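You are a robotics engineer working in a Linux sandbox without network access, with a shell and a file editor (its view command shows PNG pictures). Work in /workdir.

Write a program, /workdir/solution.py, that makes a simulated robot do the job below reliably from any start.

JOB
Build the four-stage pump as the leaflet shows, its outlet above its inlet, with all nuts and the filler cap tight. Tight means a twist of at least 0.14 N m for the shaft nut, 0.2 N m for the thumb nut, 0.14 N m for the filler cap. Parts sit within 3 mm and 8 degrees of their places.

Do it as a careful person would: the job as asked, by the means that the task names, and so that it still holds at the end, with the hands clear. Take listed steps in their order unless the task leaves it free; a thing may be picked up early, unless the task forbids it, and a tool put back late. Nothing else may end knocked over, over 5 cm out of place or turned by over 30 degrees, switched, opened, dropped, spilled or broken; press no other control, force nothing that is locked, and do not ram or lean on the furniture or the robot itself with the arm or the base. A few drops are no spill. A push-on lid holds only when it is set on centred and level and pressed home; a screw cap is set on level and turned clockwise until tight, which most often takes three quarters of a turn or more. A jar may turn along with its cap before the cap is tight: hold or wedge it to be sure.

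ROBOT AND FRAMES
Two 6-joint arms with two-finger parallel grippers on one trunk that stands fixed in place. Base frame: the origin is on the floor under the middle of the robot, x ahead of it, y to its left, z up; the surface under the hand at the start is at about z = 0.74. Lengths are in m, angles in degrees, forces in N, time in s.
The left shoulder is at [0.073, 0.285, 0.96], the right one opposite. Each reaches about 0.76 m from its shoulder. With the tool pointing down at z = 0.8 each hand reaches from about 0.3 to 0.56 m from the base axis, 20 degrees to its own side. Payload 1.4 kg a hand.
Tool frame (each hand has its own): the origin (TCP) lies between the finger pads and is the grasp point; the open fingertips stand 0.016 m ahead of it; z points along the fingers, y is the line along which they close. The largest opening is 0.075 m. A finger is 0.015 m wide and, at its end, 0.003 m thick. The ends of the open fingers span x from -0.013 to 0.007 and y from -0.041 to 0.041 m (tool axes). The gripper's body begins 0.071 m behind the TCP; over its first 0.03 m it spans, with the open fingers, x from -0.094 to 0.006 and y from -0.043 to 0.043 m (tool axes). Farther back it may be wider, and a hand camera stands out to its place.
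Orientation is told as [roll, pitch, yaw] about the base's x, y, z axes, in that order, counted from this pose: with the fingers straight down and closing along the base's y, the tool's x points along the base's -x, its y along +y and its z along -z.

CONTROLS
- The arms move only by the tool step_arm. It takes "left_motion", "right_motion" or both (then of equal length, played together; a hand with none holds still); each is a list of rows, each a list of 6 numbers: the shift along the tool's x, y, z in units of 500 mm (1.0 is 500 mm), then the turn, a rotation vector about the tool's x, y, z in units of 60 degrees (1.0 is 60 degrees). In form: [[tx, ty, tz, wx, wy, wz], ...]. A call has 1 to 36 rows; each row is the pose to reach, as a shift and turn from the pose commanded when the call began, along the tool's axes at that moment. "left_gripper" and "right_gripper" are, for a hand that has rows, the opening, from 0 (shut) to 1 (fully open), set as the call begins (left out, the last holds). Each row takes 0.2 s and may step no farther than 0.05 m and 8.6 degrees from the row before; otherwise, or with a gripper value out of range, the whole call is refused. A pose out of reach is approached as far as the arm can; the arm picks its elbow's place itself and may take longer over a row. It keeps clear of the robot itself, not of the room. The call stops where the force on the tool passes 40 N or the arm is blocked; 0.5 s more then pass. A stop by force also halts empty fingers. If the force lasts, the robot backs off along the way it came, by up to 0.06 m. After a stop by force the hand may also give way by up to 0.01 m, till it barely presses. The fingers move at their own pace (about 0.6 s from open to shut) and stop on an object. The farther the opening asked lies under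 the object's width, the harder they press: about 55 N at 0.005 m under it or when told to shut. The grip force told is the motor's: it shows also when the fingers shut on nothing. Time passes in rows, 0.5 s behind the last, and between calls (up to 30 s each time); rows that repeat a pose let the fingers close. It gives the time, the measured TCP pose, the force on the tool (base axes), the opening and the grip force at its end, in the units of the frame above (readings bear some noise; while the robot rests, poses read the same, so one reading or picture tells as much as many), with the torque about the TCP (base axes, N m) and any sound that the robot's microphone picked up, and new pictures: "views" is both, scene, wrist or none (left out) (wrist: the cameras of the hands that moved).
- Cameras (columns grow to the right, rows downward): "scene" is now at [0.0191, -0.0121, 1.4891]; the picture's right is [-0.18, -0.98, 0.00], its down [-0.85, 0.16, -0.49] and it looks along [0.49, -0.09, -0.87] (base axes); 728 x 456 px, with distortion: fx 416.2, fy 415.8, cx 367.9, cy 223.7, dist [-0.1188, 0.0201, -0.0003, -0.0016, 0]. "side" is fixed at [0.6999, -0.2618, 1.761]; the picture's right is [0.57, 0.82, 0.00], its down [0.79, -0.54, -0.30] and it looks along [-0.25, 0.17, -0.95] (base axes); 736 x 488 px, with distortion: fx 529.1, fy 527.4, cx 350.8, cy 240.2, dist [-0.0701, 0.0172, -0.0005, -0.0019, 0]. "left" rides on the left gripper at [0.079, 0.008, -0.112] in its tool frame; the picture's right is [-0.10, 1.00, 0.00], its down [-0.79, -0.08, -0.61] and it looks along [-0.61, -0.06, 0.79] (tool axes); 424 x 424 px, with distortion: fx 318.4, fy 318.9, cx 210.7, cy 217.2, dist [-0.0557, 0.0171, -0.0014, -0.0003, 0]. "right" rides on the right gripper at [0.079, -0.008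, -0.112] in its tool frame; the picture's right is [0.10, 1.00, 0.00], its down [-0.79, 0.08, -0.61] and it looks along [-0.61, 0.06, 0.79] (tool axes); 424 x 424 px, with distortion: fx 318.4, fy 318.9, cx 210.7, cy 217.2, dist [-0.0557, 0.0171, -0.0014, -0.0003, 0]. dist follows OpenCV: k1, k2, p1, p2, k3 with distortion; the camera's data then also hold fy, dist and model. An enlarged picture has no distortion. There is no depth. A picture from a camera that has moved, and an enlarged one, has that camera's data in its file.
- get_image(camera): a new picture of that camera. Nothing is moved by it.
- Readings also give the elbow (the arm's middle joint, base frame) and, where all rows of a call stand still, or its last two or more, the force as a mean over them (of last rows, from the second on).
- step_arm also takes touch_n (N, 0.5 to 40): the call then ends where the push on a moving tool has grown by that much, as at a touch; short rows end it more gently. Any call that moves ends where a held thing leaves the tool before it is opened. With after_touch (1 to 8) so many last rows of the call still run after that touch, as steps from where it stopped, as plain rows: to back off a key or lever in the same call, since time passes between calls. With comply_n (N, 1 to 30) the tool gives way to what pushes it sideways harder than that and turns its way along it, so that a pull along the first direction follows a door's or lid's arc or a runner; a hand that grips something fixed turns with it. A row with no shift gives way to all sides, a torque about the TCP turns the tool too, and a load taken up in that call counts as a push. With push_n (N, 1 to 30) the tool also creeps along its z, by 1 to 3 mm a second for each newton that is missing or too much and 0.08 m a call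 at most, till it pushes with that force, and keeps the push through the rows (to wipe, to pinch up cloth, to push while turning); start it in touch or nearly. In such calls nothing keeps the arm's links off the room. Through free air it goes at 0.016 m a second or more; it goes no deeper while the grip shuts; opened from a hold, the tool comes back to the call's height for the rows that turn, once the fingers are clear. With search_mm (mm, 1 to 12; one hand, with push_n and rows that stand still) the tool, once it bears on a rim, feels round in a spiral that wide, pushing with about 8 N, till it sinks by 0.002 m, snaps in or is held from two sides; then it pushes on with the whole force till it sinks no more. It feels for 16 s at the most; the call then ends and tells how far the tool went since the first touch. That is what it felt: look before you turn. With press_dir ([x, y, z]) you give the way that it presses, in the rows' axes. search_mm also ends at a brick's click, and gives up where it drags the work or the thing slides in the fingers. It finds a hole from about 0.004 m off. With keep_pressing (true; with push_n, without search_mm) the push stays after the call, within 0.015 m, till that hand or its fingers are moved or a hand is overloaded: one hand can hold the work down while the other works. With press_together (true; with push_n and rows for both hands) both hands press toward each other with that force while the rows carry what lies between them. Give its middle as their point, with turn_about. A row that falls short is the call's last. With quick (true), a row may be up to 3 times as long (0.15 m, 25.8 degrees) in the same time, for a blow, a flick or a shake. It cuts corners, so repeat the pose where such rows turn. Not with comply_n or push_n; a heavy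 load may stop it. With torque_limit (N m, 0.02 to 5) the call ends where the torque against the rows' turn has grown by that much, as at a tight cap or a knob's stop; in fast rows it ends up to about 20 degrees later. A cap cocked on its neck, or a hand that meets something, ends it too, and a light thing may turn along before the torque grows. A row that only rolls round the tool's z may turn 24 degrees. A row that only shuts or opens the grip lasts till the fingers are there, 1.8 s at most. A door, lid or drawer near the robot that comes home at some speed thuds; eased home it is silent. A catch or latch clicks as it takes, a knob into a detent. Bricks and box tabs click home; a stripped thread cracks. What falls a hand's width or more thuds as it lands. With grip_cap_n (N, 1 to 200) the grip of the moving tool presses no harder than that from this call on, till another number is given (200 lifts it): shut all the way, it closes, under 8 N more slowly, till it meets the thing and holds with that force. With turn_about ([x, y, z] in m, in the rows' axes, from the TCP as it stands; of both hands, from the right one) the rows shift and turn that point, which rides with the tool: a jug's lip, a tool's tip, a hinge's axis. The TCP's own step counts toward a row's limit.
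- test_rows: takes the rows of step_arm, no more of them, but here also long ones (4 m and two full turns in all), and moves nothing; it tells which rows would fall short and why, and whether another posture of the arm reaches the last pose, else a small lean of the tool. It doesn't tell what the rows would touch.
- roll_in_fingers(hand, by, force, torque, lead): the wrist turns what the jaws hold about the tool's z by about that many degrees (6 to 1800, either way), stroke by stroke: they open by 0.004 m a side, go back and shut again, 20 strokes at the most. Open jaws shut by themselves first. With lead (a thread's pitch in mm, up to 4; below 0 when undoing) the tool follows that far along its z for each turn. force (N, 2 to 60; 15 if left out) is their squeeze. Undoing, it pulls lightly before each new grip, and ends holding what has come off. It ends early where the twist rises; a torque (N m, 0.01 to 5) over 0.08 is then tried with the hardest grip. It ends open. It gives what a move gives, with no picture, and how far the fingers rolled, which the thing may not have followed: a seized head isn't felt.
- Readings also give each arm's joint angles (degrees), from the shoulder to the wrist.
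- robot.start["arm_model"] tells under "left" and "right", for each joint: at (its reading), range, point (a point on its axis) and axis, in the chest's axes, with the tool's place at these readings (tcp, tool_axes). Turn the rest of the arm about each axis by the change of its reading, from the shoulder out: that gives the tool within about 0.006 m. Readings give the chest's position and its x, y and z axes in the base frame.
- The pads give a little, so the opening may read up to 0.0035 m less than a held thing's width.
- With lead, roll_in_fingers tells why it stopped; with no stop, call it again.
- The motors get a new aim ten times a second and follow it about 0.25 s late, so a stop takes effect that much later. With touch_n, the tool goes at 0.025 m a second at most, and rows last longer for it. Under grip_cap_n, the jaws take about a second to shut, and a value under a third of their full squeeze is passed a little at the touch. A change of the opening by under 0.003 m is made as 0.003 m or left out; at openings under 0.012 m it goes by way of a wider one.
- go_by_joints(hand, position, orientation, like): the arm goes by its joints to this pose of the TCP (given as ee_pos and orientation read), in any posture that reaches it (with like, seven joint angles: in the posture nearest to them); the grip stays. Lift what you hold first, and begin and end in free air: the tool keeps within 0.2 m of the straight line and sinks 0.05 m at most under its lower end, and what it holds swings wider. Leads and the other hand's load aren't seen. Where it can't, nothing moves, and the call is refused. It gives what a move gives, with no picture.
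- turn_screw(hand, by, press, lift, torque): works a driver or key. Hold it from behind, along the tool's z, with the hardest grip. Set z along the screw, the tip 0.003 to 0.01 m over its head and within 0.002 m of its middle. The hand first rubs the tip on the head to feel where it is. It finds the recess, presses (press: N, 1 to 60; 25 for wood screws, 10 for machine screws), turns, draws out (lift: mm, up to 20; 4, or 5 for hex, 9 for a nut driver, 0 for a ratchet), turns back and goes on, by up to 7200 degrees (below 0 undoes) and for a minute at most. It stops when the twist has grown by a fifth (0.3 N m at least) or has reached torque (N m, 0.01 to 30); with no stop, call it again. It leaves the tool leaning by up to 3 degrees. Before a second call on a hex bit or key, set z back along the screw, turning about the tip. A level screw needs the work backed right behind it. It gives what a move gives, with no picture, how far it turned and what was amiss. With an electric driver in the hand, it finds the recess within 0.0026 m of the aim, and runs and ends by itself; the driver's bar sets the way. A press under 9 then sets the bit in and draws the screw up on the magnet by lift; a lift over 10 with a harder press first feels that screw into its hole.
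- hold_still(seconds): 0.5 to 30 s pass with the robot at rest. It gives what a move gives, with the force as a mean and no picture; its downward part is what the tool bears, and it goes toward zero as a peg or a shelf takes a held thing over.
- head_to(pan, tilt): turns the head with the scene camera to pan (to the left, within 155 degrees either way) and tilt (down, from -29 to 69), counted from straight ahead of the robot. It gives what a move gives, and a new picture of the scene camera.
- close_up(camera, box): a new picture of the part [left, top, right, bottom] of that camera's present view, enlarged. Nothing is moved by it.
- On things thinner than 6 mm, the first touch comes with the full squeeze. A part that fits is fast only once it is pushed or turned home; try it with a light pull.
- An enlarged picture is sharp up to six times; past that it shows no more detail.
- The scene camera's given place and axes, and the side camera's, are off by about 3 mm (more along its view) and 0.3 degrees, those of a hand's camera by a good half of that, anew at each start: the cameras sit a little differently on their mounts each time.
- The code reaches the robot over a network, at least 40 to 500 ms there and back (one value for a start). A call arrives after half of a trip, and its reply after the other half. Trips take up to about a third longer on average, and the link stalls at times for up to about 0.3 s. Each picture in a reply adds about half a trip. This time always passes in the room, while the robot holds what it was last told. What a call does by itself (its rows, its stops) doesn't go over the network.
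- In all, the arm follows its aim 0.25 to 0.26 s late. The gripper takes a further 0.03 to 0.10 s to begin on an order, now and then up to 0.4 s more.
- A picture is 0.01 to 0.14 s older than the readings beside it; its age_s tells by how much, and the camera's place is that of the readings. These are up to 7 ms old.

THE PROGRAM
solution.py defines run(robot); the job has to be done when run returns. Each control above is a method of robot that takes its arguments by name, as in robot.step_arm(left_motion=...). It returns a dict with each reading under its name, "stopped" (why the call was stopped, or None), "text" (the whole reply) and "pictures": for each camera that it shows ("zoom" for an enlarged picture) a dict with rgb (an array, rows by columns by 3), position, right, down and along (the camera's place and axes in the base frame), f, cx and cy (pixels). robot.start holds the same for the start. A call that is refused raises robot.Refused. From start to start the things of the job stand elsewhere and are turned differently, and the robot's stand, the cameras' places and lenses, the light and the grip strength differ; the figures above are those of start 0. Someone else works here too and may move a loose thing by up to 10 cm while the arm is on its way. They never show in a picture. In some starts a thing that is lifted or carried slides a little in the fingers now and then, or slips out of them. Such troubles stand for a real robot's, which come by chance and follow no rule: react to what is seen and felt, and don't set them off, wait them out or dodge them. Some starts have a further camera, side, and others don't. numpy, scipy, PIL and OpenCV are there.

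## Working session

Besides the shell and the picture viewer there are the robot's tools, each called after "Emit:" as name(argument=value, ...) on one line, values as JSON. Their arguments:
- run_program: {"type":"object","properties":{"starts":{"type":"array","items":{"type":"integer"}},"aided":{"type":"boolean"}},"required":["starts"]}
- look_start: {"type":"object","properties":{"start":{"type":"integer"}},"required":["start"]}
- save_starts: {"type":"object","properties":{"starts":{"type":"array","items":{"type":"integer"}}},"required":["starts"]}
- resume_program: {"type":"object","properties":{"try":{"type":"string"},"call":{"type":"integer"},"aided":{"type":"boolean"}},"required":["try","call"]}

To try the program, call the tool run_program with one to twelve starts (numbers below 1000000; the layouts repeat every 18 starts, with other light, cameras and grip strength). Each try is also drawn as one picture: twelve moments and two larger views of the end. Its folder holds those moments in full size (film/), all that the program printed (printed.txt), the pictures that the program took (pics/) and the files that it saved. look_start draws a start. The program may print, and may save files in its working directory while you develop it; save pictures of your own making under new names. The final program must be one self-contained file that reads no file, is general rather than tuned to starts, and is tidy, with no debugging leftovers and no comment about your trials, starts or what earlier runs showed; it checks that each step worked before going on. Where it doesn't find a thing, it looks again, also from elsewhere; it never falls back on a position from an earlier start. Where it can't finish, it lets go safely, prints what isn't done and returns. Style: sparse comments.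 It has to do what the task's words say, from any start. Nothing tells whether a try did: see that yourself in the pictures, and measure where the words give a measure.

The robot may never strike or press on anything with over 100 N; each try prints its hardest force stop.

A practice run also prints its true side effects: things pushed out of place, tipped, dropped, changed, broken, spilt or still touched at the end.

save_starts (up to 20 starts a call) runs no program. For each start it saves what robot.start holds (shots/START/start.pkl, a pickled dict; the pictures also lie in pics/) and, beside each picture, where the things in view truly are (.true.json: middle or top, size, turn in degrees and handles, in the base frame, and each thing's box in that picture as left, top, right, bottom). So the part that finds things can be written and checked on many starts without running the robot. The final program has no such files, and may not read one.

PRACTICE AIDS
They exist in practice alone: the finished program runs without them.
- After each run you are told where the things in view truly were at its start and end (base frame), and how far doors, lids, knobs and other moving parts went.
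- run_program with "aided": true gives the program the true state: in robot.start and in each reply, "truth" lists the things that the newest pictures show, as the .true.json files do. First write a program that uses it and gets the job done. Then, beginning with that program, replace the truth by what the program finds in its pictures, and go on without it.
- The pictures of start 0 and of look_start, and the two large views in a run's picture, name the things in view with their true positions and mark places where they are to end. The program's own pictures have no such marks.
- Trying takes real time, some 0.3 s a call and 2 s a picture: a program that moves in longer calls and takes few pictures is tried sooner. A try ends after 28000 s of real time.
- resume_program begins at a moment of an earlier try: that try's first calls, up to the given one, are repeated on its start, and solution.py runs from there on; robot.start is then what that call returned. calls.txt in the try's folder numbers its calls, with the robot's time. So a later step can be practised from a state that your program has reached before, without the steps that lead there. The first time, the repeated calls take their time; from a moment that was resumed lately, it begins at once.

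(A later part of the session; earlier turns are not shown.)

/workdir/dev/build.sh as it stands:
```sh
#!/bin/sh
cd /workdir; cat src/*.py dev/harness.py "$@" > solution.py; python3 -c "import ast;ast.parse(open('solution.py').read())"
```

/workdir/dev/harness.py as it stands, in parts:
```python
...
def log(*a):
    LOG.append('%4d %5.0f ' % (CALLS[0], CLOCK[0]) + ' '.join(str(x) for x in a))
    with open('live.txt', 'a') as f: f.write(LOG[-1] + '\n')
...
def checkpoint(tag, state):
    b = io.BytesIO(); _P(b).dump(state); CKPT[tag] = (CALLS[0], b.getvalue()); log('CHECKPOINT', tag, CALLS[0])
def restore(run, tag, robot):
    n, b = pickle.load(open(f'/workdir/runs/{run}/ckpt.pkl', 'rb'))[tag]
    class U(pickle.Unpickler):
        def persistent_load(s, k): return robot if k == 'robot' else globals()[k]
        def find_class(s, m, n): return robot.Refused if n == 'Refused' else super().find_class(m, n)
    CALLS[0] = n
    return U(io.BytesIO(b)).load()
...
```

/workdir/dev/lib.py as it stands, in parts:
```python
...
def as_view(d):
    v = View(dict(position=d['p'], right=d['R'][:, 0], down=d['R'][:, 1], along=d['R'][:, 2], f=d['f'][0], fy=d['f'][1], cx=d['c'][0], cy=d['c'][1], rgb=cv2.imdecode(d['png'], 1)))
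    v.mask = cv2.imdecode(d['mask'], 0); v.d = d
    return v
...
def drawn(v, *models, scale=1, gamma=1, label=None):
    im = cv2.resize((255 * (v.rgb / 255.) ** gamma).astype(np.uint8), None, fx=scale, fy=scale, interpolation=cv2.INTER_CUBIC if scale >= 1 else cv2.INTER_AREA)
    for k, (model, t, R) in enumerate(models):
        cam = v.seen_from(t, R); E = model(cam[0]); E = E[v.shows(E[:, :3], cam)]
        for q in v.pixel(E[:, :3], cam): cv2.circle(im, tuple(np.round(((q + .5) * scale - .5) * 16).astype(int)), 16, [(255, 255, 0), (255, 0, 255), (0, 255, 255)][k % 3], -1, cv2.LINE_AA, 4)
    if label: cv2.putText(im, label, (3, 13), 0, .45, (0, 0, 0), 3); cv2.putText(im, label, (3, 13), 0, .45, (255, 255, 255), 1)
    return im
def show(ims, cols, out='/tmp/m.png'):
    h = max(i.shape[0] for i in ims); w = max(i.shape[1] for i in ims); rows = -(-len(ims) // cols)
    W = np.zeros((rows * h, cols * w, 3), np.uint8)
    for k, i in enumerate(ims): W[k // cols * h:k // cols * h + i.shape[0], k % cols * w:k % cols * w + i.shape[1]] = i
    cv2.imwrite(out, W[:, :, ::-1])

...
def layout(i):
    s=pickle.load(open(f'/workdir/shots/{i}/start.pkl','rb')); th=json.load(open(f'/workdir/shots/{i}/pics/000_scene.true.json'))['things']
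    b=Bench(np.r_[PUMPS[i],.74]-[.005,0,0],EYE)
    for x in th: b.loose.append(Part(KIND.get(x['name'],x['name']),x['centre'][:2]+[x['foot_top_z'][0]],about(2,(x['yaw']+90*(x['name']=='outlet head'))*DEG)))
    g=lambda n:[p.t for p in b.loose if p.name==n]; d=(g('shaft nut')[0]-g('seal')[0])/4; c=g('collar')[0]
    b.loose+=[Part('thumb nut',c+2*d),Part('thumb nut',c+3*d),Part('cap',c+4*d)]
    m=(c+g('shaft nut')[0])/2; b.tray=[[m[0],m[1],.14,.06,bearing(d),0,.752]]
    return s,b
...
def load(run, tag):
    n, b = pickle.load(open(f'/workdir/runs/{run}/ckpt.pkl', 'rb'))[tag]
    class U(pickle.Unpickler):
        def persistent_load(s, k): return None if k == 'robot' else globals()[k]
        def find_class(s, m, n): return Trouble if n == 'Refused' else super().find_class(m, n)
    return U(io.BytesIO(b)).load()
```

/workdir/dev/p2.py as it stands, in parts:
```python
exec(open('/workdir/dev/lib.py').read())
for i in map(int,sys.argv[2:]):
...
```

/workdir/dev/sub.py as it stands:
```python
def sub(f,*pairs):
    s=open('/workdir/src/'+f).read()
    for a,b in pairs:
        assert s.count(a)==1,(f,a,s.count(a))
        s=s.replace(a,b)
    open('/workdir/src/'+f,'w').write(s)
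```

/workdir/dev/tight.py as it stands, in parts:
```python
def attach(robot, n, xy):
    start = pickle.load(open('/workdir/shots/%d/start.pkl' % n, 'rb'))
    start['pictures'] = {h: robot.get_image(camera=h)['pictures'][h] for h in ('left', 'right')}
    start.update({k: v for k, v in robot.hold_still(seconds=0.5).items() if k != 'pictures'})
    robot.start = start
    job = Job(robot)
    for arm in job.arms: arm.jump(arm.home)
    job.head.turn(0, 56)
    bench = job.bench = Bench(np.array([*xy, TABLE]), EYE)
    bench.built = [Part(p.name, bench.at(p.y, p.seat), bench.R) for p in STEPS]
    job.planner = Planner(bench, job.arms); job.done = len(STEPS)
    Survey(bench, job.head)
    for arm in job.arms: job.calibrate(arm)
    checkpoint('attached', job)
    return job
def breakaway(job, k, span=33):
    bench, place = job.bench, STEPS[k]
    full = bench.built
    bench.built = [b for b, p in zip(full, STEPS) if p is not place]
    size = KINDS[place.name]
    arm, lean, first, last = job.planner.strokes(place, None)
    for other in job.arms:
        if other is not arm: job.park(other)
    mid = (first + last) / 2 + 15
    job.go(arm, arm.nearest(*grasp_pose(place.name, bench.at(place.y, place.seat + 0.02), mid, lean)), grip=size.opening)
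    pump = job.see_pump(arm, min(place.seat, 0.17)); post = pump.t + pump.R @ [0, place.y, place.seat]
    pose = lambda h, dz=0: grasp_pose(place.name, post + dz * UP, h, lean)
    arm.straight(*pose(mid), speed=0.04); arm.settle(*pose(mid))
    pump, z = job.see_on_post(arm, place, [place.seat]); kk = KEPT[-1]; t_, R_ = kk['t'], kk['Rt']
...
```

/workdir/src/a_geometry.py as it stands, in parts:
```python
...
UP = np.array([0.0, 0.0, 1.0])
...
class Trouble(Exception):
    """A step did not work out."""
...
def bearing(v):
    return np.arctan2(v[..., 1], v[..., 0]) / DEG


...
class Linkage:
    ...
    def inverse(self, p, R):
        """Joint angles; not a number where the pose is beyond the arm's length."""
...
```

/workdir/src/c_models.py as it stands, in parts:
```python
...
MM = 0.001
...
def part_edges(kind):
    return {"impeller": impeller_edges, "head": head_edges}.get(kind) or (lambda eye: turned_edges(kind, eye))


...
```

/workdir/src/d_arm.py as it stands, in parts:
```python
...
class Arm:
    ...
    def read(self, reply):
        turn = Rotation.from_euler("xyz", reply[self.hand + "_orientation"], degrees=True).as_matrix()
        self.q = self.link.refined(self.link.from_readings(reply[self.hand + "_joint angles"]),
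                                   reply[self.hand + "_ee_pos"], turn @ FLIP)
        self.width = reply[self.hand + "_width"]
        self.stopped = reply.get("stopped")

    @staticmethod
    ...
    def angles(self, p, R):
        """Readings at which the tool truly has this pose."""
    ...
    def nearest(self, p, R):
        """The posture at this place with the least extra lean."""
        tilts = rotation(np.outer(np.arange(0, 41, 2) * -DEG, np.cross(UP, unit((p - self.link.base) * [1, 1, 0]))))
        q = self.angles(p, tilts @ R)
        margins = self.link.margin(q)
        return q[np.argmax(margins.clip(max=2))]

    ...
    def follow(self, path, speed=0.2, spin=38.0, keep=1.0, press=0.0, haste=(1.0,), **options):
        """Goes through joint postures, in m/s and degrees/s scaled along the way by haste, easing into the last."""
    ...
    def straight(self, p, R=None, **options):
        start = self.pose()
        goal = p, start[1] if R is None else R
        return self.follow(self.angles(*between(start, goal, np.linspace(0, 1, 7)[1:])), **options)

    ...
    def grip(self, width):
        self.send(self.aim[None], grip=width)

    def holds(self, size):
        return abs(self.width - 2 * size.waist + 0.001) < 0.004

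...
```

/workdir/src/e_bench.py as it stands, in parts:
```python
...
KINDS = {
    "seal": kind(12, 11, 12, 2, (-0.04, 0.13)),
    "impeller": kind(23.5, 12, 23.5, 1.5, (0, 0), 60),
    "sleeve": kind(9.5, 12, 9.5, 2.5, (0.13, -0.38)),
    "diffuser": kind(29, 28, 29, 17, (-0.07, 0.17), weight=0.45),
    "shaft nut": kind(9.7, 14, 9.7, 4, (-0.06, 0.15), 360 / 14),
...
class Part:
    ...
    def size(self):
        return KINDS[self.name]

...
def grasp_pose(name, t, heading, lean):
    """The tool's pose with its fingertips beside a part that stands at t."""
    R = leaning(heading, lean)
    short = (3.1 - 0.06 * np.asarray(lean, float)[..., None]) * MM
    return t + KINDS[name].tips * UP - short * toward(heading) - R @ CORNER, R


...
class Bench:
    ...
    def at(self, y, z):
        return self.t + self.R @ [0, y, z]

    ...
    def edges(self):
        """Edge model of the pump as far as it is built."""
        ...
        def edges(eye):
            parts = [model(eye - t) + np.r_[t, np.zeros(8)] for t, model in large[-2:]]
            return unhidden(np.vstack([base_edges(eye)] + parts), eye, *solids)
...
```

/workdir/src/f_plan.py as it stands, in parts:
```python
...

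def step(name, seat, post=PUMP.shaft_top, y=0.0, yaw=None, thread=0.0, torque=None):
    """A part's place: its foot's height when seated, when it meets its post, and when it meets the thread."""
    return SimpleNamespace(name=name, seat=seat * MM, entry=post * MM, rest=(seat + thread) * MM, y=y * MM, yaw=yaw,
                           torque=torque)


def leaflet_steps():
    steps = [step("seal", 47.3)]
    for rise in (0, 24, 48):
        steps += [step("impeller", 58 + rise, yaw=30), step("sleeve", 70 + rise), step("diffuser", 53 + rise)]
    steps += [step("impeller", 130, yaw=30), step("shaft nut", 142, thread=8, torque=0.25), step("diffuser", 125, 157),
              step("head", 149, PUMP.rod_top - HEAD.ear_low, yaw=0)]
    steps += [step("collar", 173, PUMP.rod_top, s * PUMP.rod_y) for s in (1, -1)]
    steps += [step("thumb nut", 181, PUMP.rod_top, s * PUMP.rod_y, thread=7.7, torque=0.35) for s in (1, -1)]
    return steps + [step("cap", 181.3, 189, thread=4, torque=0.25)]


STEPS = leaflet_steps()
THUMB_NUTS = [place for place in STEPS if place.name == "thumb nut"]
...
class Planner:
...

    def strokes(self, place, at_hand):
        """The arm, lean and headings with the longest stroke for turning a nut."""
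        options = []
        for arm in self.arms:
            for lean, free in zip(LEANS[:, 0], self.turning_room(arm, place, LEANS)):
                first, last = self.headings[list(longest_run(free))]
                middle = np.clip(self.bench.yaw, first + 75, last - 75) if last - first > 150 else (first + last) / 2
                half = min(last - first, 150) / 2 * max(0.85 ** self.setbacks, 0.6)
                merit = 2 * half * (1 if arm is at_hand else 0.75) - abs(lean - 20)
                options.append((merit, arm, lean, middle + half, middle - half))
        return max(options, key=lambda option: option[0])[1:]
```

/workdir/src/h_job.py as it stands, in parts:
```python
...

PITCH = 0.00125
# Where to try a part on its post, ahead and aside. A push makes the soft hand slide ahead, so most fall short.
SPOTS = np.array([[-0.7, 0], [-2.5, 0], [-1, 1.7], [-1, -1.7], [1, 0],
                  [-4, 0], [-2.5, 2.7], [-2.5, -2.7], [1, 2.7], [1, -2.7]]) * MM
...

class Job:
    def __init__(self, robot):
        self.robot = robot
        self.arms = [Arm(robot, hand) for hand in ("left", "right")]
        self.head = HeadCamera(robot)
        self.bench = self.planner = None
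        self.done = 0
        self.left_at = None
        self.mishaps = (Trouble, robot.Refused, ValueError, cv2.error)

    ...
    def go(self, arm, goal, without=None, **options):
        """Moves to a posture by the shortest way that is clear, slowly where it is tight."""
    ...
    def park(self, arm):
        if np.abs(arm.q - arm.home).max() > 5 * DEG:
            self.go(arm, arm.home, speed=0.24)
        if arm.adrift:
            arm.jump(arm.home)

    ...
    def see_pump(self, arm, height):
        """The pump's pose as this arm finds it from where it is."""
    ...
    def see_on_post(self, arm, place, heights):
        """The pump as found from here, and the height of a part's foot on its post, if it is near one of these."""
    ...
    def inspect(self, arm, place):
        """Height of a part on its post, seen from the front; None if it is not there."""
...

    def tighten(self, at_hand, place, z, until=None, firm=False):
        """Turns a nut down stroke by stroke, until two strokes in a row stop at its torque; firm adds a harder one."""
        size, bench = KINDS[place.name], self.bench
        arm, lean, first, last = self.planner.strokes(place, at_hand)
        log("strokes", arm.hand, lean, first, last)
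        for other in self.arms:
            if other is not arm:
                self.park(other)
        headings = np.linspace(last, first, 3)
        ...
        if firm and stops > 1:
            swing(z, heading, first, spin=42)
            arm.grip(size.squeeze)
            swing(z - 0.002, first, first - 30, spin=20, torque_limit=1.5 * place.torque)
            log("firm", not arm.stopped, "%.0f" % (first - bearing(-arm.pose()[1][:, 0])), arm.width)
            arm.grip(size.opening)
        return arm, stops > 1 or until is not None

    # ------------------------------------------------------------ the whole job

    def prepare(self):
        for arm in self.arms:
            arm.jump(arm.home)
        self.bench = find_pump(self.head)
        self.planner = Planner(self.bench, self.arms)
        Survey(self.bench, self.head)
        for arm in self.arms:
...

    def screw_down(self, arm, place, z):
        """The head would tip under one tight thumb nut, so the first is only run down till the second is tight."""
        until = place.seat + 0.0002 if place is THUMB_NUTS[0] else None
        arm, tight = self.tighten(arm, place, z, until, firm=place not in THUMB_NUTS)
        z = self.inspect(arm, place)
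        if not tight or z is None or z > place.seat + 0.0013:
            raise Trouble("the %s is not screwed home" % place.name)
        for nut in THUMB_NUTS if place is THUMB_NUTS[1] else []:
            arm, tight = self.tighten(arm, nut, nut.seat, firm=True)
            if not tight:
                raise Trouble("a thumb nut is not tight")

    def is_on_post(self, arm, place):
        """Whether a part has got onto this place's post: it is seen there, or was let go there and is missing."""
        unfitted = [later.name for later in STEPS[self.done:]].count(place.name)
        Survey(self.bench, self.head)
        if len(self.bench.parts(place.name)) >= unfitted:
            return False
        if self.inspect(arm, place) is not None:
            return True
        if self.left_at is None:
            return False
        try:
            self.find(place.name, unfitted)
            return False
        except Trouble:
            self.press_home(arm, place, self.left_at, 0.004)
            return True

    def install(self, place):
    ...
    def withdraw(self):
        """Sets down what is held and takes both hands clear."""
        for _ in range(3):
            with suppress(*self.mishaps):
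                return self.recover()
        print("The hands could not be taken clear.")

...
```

```bash
cd /workdir; cat > /tmp/re307.py <<'E'
exec(open('/workdir/dev/lib.py').read())
exec(open('/workdir/dev/harness.py').read())
import json,os; os.chdir('/tmp')
class Fake:
    Refused=RuntimeError
    def close_up(s,camera,box):
        n=s.todo.pop(0); p='/workdir/runs/040_start307/pics/%d_zoom'%n
        d=json.load(open(p+'.json')); d['rgb']=cv2.imread(p+'.png')[:,:,::-1]
        return dict(pictures=dict(zoom=d))
fake=Fake(); job=restore('044_start307','attached',fake); bench=job.bench; full=bench.built
ims=[]
for k,pairs in ((16,[(1068,188),(1077,188),(1100,186),(1118,184),(1137,182.5),(1159,181),(1166,181)]),(17,[(1199,188),(1208,188),(1231,186),(1253,184),(1276,182),(1287,181)]),(16,[(1297,181)]),(17,[(1317,181)])):
  for n,z in pairs:
    place=STEPS[k]; bench.built=full[:k] if n<1290 else full[:18]
    d=json.load(open('/workdir/runs/040_start307/pics/%d_zoom.json'%n)); Rv=Rotation.from_matrix(np.c_[d['right'],d['down'],d['along']]).as_matrix()
    best=None
    for arm in job.arms:
        ax=Rv@arm.mount[1].T; q=arm.link.inverse(np.array(d['position'])-ax@arm.mount[0],ax)
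        if np.isnan(q).any(): continue
        arm.q=q; arm.width=0.037; fake.todo=[n,n+1]; LOG.clear(); KEPT.clear()
        job.see_on_post(arm,place,[z*1e-3])
        if best is None or KEPT[-1]['score']>best[0]: best=(KEPT[-1]['score'],arm.hand,[l[11:] for l in LOG],list(KEPT))
    print(n,best[1],' | '.join(best[2]))
    if n in (1137,1159,1166):
        a,b=best[3]; ims+=[drawn(as_view(a),(bench.edges(),a['t'],a['Rt'])),drawn(as_view(b),(part_edges('thumb nut'),b['t'],b['Rt']))]
show(ims[0::2]+ims[1::2],3)
E
python3 /tmp/re307.py
```

```text
1068 right pump 0.73 [ 1.7  -1.9  -0.03] [ 0.12  0.09 -0.02] | on post thumb nut 0.64 [  0.11  50.32 187.93] [ 0.05 -0.09  3.18]
1077 right pump 0.50 [ 4.09  0.1  -1.03] [ 0.2  -0.03 -0.08] | on post thumb nut 0.78 [ -1.05  49.95 189.04] [ 0.88 -0.08  0.14]
1100 right pump 0.50 [ 4.12 -0.25 -1.66] [ 0.16  0.01 -0.18] | on post thumb nut 0.73 [ -0.91  50.14 186.71] [ 0.74 -0.19  0.07]
1118 right pump 0.49 [ 4.27  0.03 -1.62] [ 0.09 -0.04 -0.19] | on post thumb nut 0.66 [ -1.11  49.89 185.18] [ 0.79 -0.08 -0.85]
1137 right pump 0.48 [ 3.5  -0.74 -2.93] [ 0.08  0.08 -0.16] | on post thumb nut 0.56 [ -0.23  49.99 185.05] [ 1.42  0.31 21.01]
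1159 right pump 0.48 [ 3.54  2.33 -0.58] [-0.4  -0.09  0.08] | on post thumb nut 0.53 [ -0.72  49.83 180.49] [-1.72 -0.24 21.22]
1166 right pump 0.48 [3.19 0.15 0.66] [-0.02 -0.03 -0.07] | on post thumb nut 0.67 [  0.09  49.71 178.33] [ 0.4  -0.18 -1.48]
1199 right pump 0.46 [-0.07 -1.21  1.11] [-0.12 -0.03  0.01] | on post thumb nut 0.68 [  0.69 -50.24 187.06] [ 0.08  0.4  -6.1 ]
1208 right pump 0.46 [2.21 0.04 1.48] [ 0.09 -0.23  0.25] | on post thumb nut 0.71 [  0.03 -50.26 186.01] [ 0.63 -0.05 -5.43]
1231 right pump 0.45 [ 3.5  -1.05  1.19] [-0.04 -0.25  0.22] | on post thumb nut 0.70 [  0.11 -50.5  183.92] [ 0.71 -0.29  4.68]
1253 right pump 0.47 [ 3.73 -1.42  0.3 ] [ 0.14 -0.18  0.26] | on post thumb nut 0.76 [  0.11 -50.24 182.51] [ 0.57 -0.26 -1.32]
1276 right pump 0.54 [ 3.47 -1.8  -0.29] [ 0.24 -0.02 -0.02] | on post thumb nut 0.76 [ -0.21 -50.07 181.33] [ 0.48 -0.25 -0.52]
1287 right pump 0.64 [-0.53  0.17 -0.46] [-0.08 -0.15 -0.03] | on post thumb nut 0.67 [  0.11 -49.83 181.4 ] [ 0.18 -0.16 -6.77]
1297 right pump 0.54 [ 2.27  0.92 -0.89] [ 0.06 -0.11 -0.05] | on post thumb nut 0.61 [ -0.41  50.08 180.68] [ 0.06 -0.06 -0.23]
1317 right pump 0.58 [ 2.44 -1.51 -0.28] [ 0.21 -0.07 -0.19] | on post thumb nut 0.71 [ -0.01 -50.51 181.46] [ 0.53 -0.1  -5.53]
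```

View /tmp/m.png

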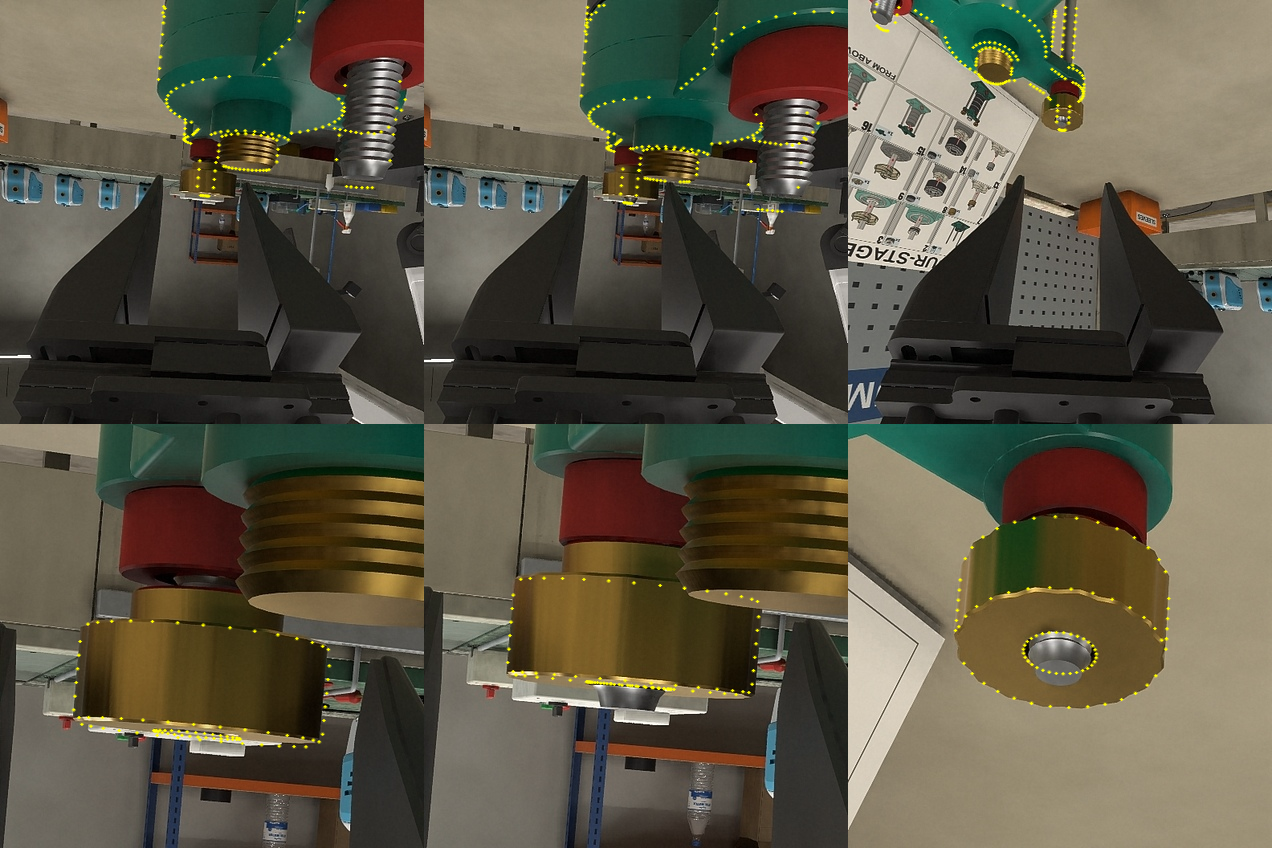

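```bash
cd /workdir; python3 - <<'E'
exec(open('/workdir/dev/sub.py').read())
s=open('src/h_job.py').read()
a=s.index("    def tighten(self, at_hand"); b=s.index("    # ------------------------------------------------------------ the whole job")
s=s[:a]+'''    # ------------------------------------------------------------ screwing

    def straddle(self, at_hand, place, z, span=150.0):
        """Brings the open fingers round a nut at the start of a stroke, finding its post on the way there."""
        arm, lean, first, last = self.planner.strokes(place, at_hand, span)
        log("strokes", arm.hand, lean, first, last)
        stroke = Stroke(arm, place, lean, first, last, self.bench.at(place.y, place.seat))
        for other in self.arms:
            if other is not arm:
                self.park(other)
        for k, heading in enumerate(stroke.headings):
            if k:
                stroke.swing(z + 0.02, stroke.headings[k - 1], heading)
            else:
                self.go(arm, arm.nearest(*stroke.pose(z + 0.02, heading)), grip=stroke.size.opening)
            if np.linalg.norm(arm.pose()[0] - stroke.pose(z + 0.02, heading)[0]) > 0.012:
                raise Trouble("the hand does not get over the %s" % place.name)
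            pump = self.see_pump(arm, min(z, 0.17))
            stroke.posts[k] = pump.t + pump.R @ [0, place.y, place.seat]
        arm.straight(*stroke.pose(z, first), speed=0.04)
        return stroke

    def turn_down(self, at_hand, place, z, until=None):
        """Turns a nut down till it stops the hand, or by counting its turns to a height; gives the arm."""
        stroke = self.straddle(at_hand, place, z)
        arm, first, last = stroke.arm, stroke.first, stroke.last
        stops, turned, unseen, sightings = 0, 0.0, np.inf, []
        while turned < 720 + 1.5 * 360 * (place.rest - place.seat) / PITCH:
            if unseen > 500:
                pump, seen = self.see_on_post(arm, place, [z])
                stroke.posts[2], unseen = (stroke.posts[2] + pump.t + pump.R @ [0, place.y, place.seat]) / 2, 0.0
                if seen and until is None:
                    sinking = all(seen < height - 0.001 for when, height in sightings if turned - when > 1000)
                    if not sinking:
                        log("STALLED", seen)
                        break
                    sightings.append((turned, seen))
                    z = max(seen, z - 0.001)
            end = last if until is None else max(last, first - (z - until) / PITCH * 360)
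            if end > first - 15:
                break
            stroke.clasp()
            spin = 40 if z > place.seat + 0.0012 else 25
            free = stroke.swing(z - 0.002, first, end, spin=spin, torque_limit=place.torque)
            heading = bearing(-arm.pose()[1][:, 0])
            log("stroke z %.1f" % (z * 1e3), "to %.0f" % heading, free, (arm.pose()[0] - stroke.pose(z, heading)[0]) * 1e3, arm.twist)
            turned, unseen = turned + first - heading, unseen + first - heading
            z = max(z - (first - heading) / 360 * PITCH, place.seat)
            arm.grip(stroke.size.opening)
            stops = 0 if free else stops + 1
            if stops > 1 and first - heading < 30 or stops > 4 or end > last:
                break
            stroke.swing(z, heading, first, spin=42)
        return arm

    def tighten(self, at_hand, place):
        """Twists a seated nut in short steps till it has taken its torque in two strokes running; gives the arm."""
        stroke = self.straddle(at_hand, place, place.seat, span=48.0)
        arm, taken = stroke.arm, 0
        for _ in range(14):
            stroke.clasp()
            twists = []
            for heading in np.linspace(stroke.first, stroke.last, 9)[1:]:
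                arm.follow(arm.angles(*stroke.pose(place.seat - 0.001, heading)), spin=20)
                twists.append(arm.twist)
            log("wring", place.name, np.array(twists), (arm.pose()[0] - stroke.pose(place.seat, heading)[0]) * 1e3)
            arm.grip(stroke.size.opening)
            taken = taken + 1 if max(twists) > place.tight + JOINT_FRICTION else 0
            if taken == 2:
                return arm
            stroke.swing(place.seat, stroke.last, stroke.first, spin=42)
        raise Trouble("the %s does not get tight" % place.name)

    def screw_down(self, arm, place, z):
        """The head would tip under one tight thumb nut, so the first only comes near its seat till the second is on."""
        for _ in range(3):
            until = place.seat + 0.002 * (z > place.seat + 0.003) if place is THUMB_NUTS[0] else None
            arm = self.turn_down(arm, place, z, until)
            z = self.inspect(arm, place)
            if z is None or z < place.seat + 0.0013:
                break
        if z is None or z > place.seat + 0.0013:
            raise Trouble("the %s is not screwed home" % place.name)
        if place not in THUMB_NUTS:
            self.tighten(arm, place)
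        elif place is THUMB_NUTS[1]:
            for nut in THUMB_NUTS + THUMB_NUTS[:1]:
                arm = self.tighten(arm, nut)

'''+s[b:]
a=s.index("    def screw_down(self, arm, place, z):", s.index("the whole job")); b=s.index("    def is_on_post(")
s=s[:a]+s[b:]
open('src/h_job.py','w').write(s)
sub('h_job.py',
('''PITCH = 0.00125
''','''PITCH = 0.00125
JOINT_FRICTION = 0.1
'''),
('''class Job:
''','''class Stroke:
    """The hand's way round a nut, with the post's place as found from each of three headings."""

    def __init__(self, arm, place, lean, first, last, post):
        self.arm, self.place, self.size = arm, place, KINDS[place.name]
        self.lean, self.first, self.last = lean, first, last
        self.headings, self.posts = np.linspace(last, first, 3), np.tile(post, (3, 1))

    def pose(self, z, heading):
        post = [np.interp(heading, self.headings, axis) for axis in self.posts.T]
        return grasp_pose(self.place.name, post + (z - self.place.seat) * UP, heading, self.lean)

    def swing(self, z, start, end, **options):
        path = [self.arm.angles(*self.pose(z, heading)) for heading in np.linspace(start, end, 16)[1:]]
        return self.arm.follow(path, **options)

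    def clasp(self):
        self.arm.grip(self.size.squeeze)
        if not self.arm.holds(self.size):
            raise Trouble("the fingers missed the %s" % self.place.name)


class Job:
'''))
sub('d_arm.py',('''        self.stopped = reply.get("stopped")
''','''        self.twist = reply[self.hand + "_ft_torque"][2]
        self.stopped = reply.get("stopped")
'''))
sub('f_plan.py',
('''thread=0.0, torque=None):
    """A part's place: its foot's height when seated, when it meets its post, and when it meets the thread."""
    return SimpleNamespace(name=name, seat=seat * MM, entry=post * MM, rest=(seat + thread) * MM, y=y * MM, yaw=yaw,
                           torque=torque)
''','''thread=0.0, tight=0.0):
    """A part's place: its foot's height when seated, when it meets its post, and when it meets the thread."""
    return SimpleNamespace(name=name, seat=seat * MM, entry=post * MM, rest=(seat + thread) * MM, y=y * MM, yaw=yaw,
                           tight=tight, torque=1.75 * tight)
'''),
('thread=8, torque=0.25','thread=8, tight=0.14'),('thread=7.7, torque=0.35','thread=7.7, tight=0.2'),('thread=4, torque=0.25','thread=4, tight=0.14'),
('''    def strokes(self, place, at_hand):
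        """The arm, lean and headings with the longest stroke for turning a nut."""''','''    def strokes(self, place, at_hand, span):
        """The arm and lean with the most room for turning a nut, and the headings of a stroke of at most this span."""'''),
('''                options.append((merit, arm, lean, middle + half, middle - half))
''','''                options.append((merit, arm, lean, middle + min(half, span / 2), middle - min(half, span / 2)))
'''))
E
python3 dev/final.py; sed -i 's/job.planner.strokes(place, None)/job.planner.strokes(place, None, 150)/' dev/tight.py; grep -n 'place.torque' src/*.py | cut -c1-150
```

```text
lines 2043 long []
unused top ['run']
attrs stored not read set()
keywords not read set()
unused in finger_edges {'eye'}
src/h_job.py:200:        yaws = [place.yaw] if place.yaw is not None else np.arange(0, size.period, 7) if place.torque else [0]
src/h_job.py:209:        for part in guesses if fit.score < 0.42 and not place.torque else []:
src/h_job.py:416:        if place.torque:
src/h_job.py:421:            arm.follow(first_turn, spin=30, torque_limit=place.torque)
src/h_job.py:508:            free = stroke.swing(z - 0.002, first, end, spin=spin, torque_limit=place.torque)
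src/h_job.py:578:            if z < place.rest + (0.0025 if place.torque else 0.0013):
src/h_job.py:610:                if place.torque:
```

```bash
cd /workdir; cat > dev/fullb.py <<'E'
def main(robot):
    job = Job(robot); job.prepare()
    for place in STEPS:
        checkpoint(job.done, job); job.install(place); job.done += 1
        if place.name == 'shaft nut': breakaway(job, 11, 27)
    job.withdraw(); checkpoint('end', job)
    for k in (17, 16, 18): breakaway(job, k, 27)
    job.withdraw()
E
dev/build.sh dev/tight.py dev/fullb.py
```

```text
(no output)
```

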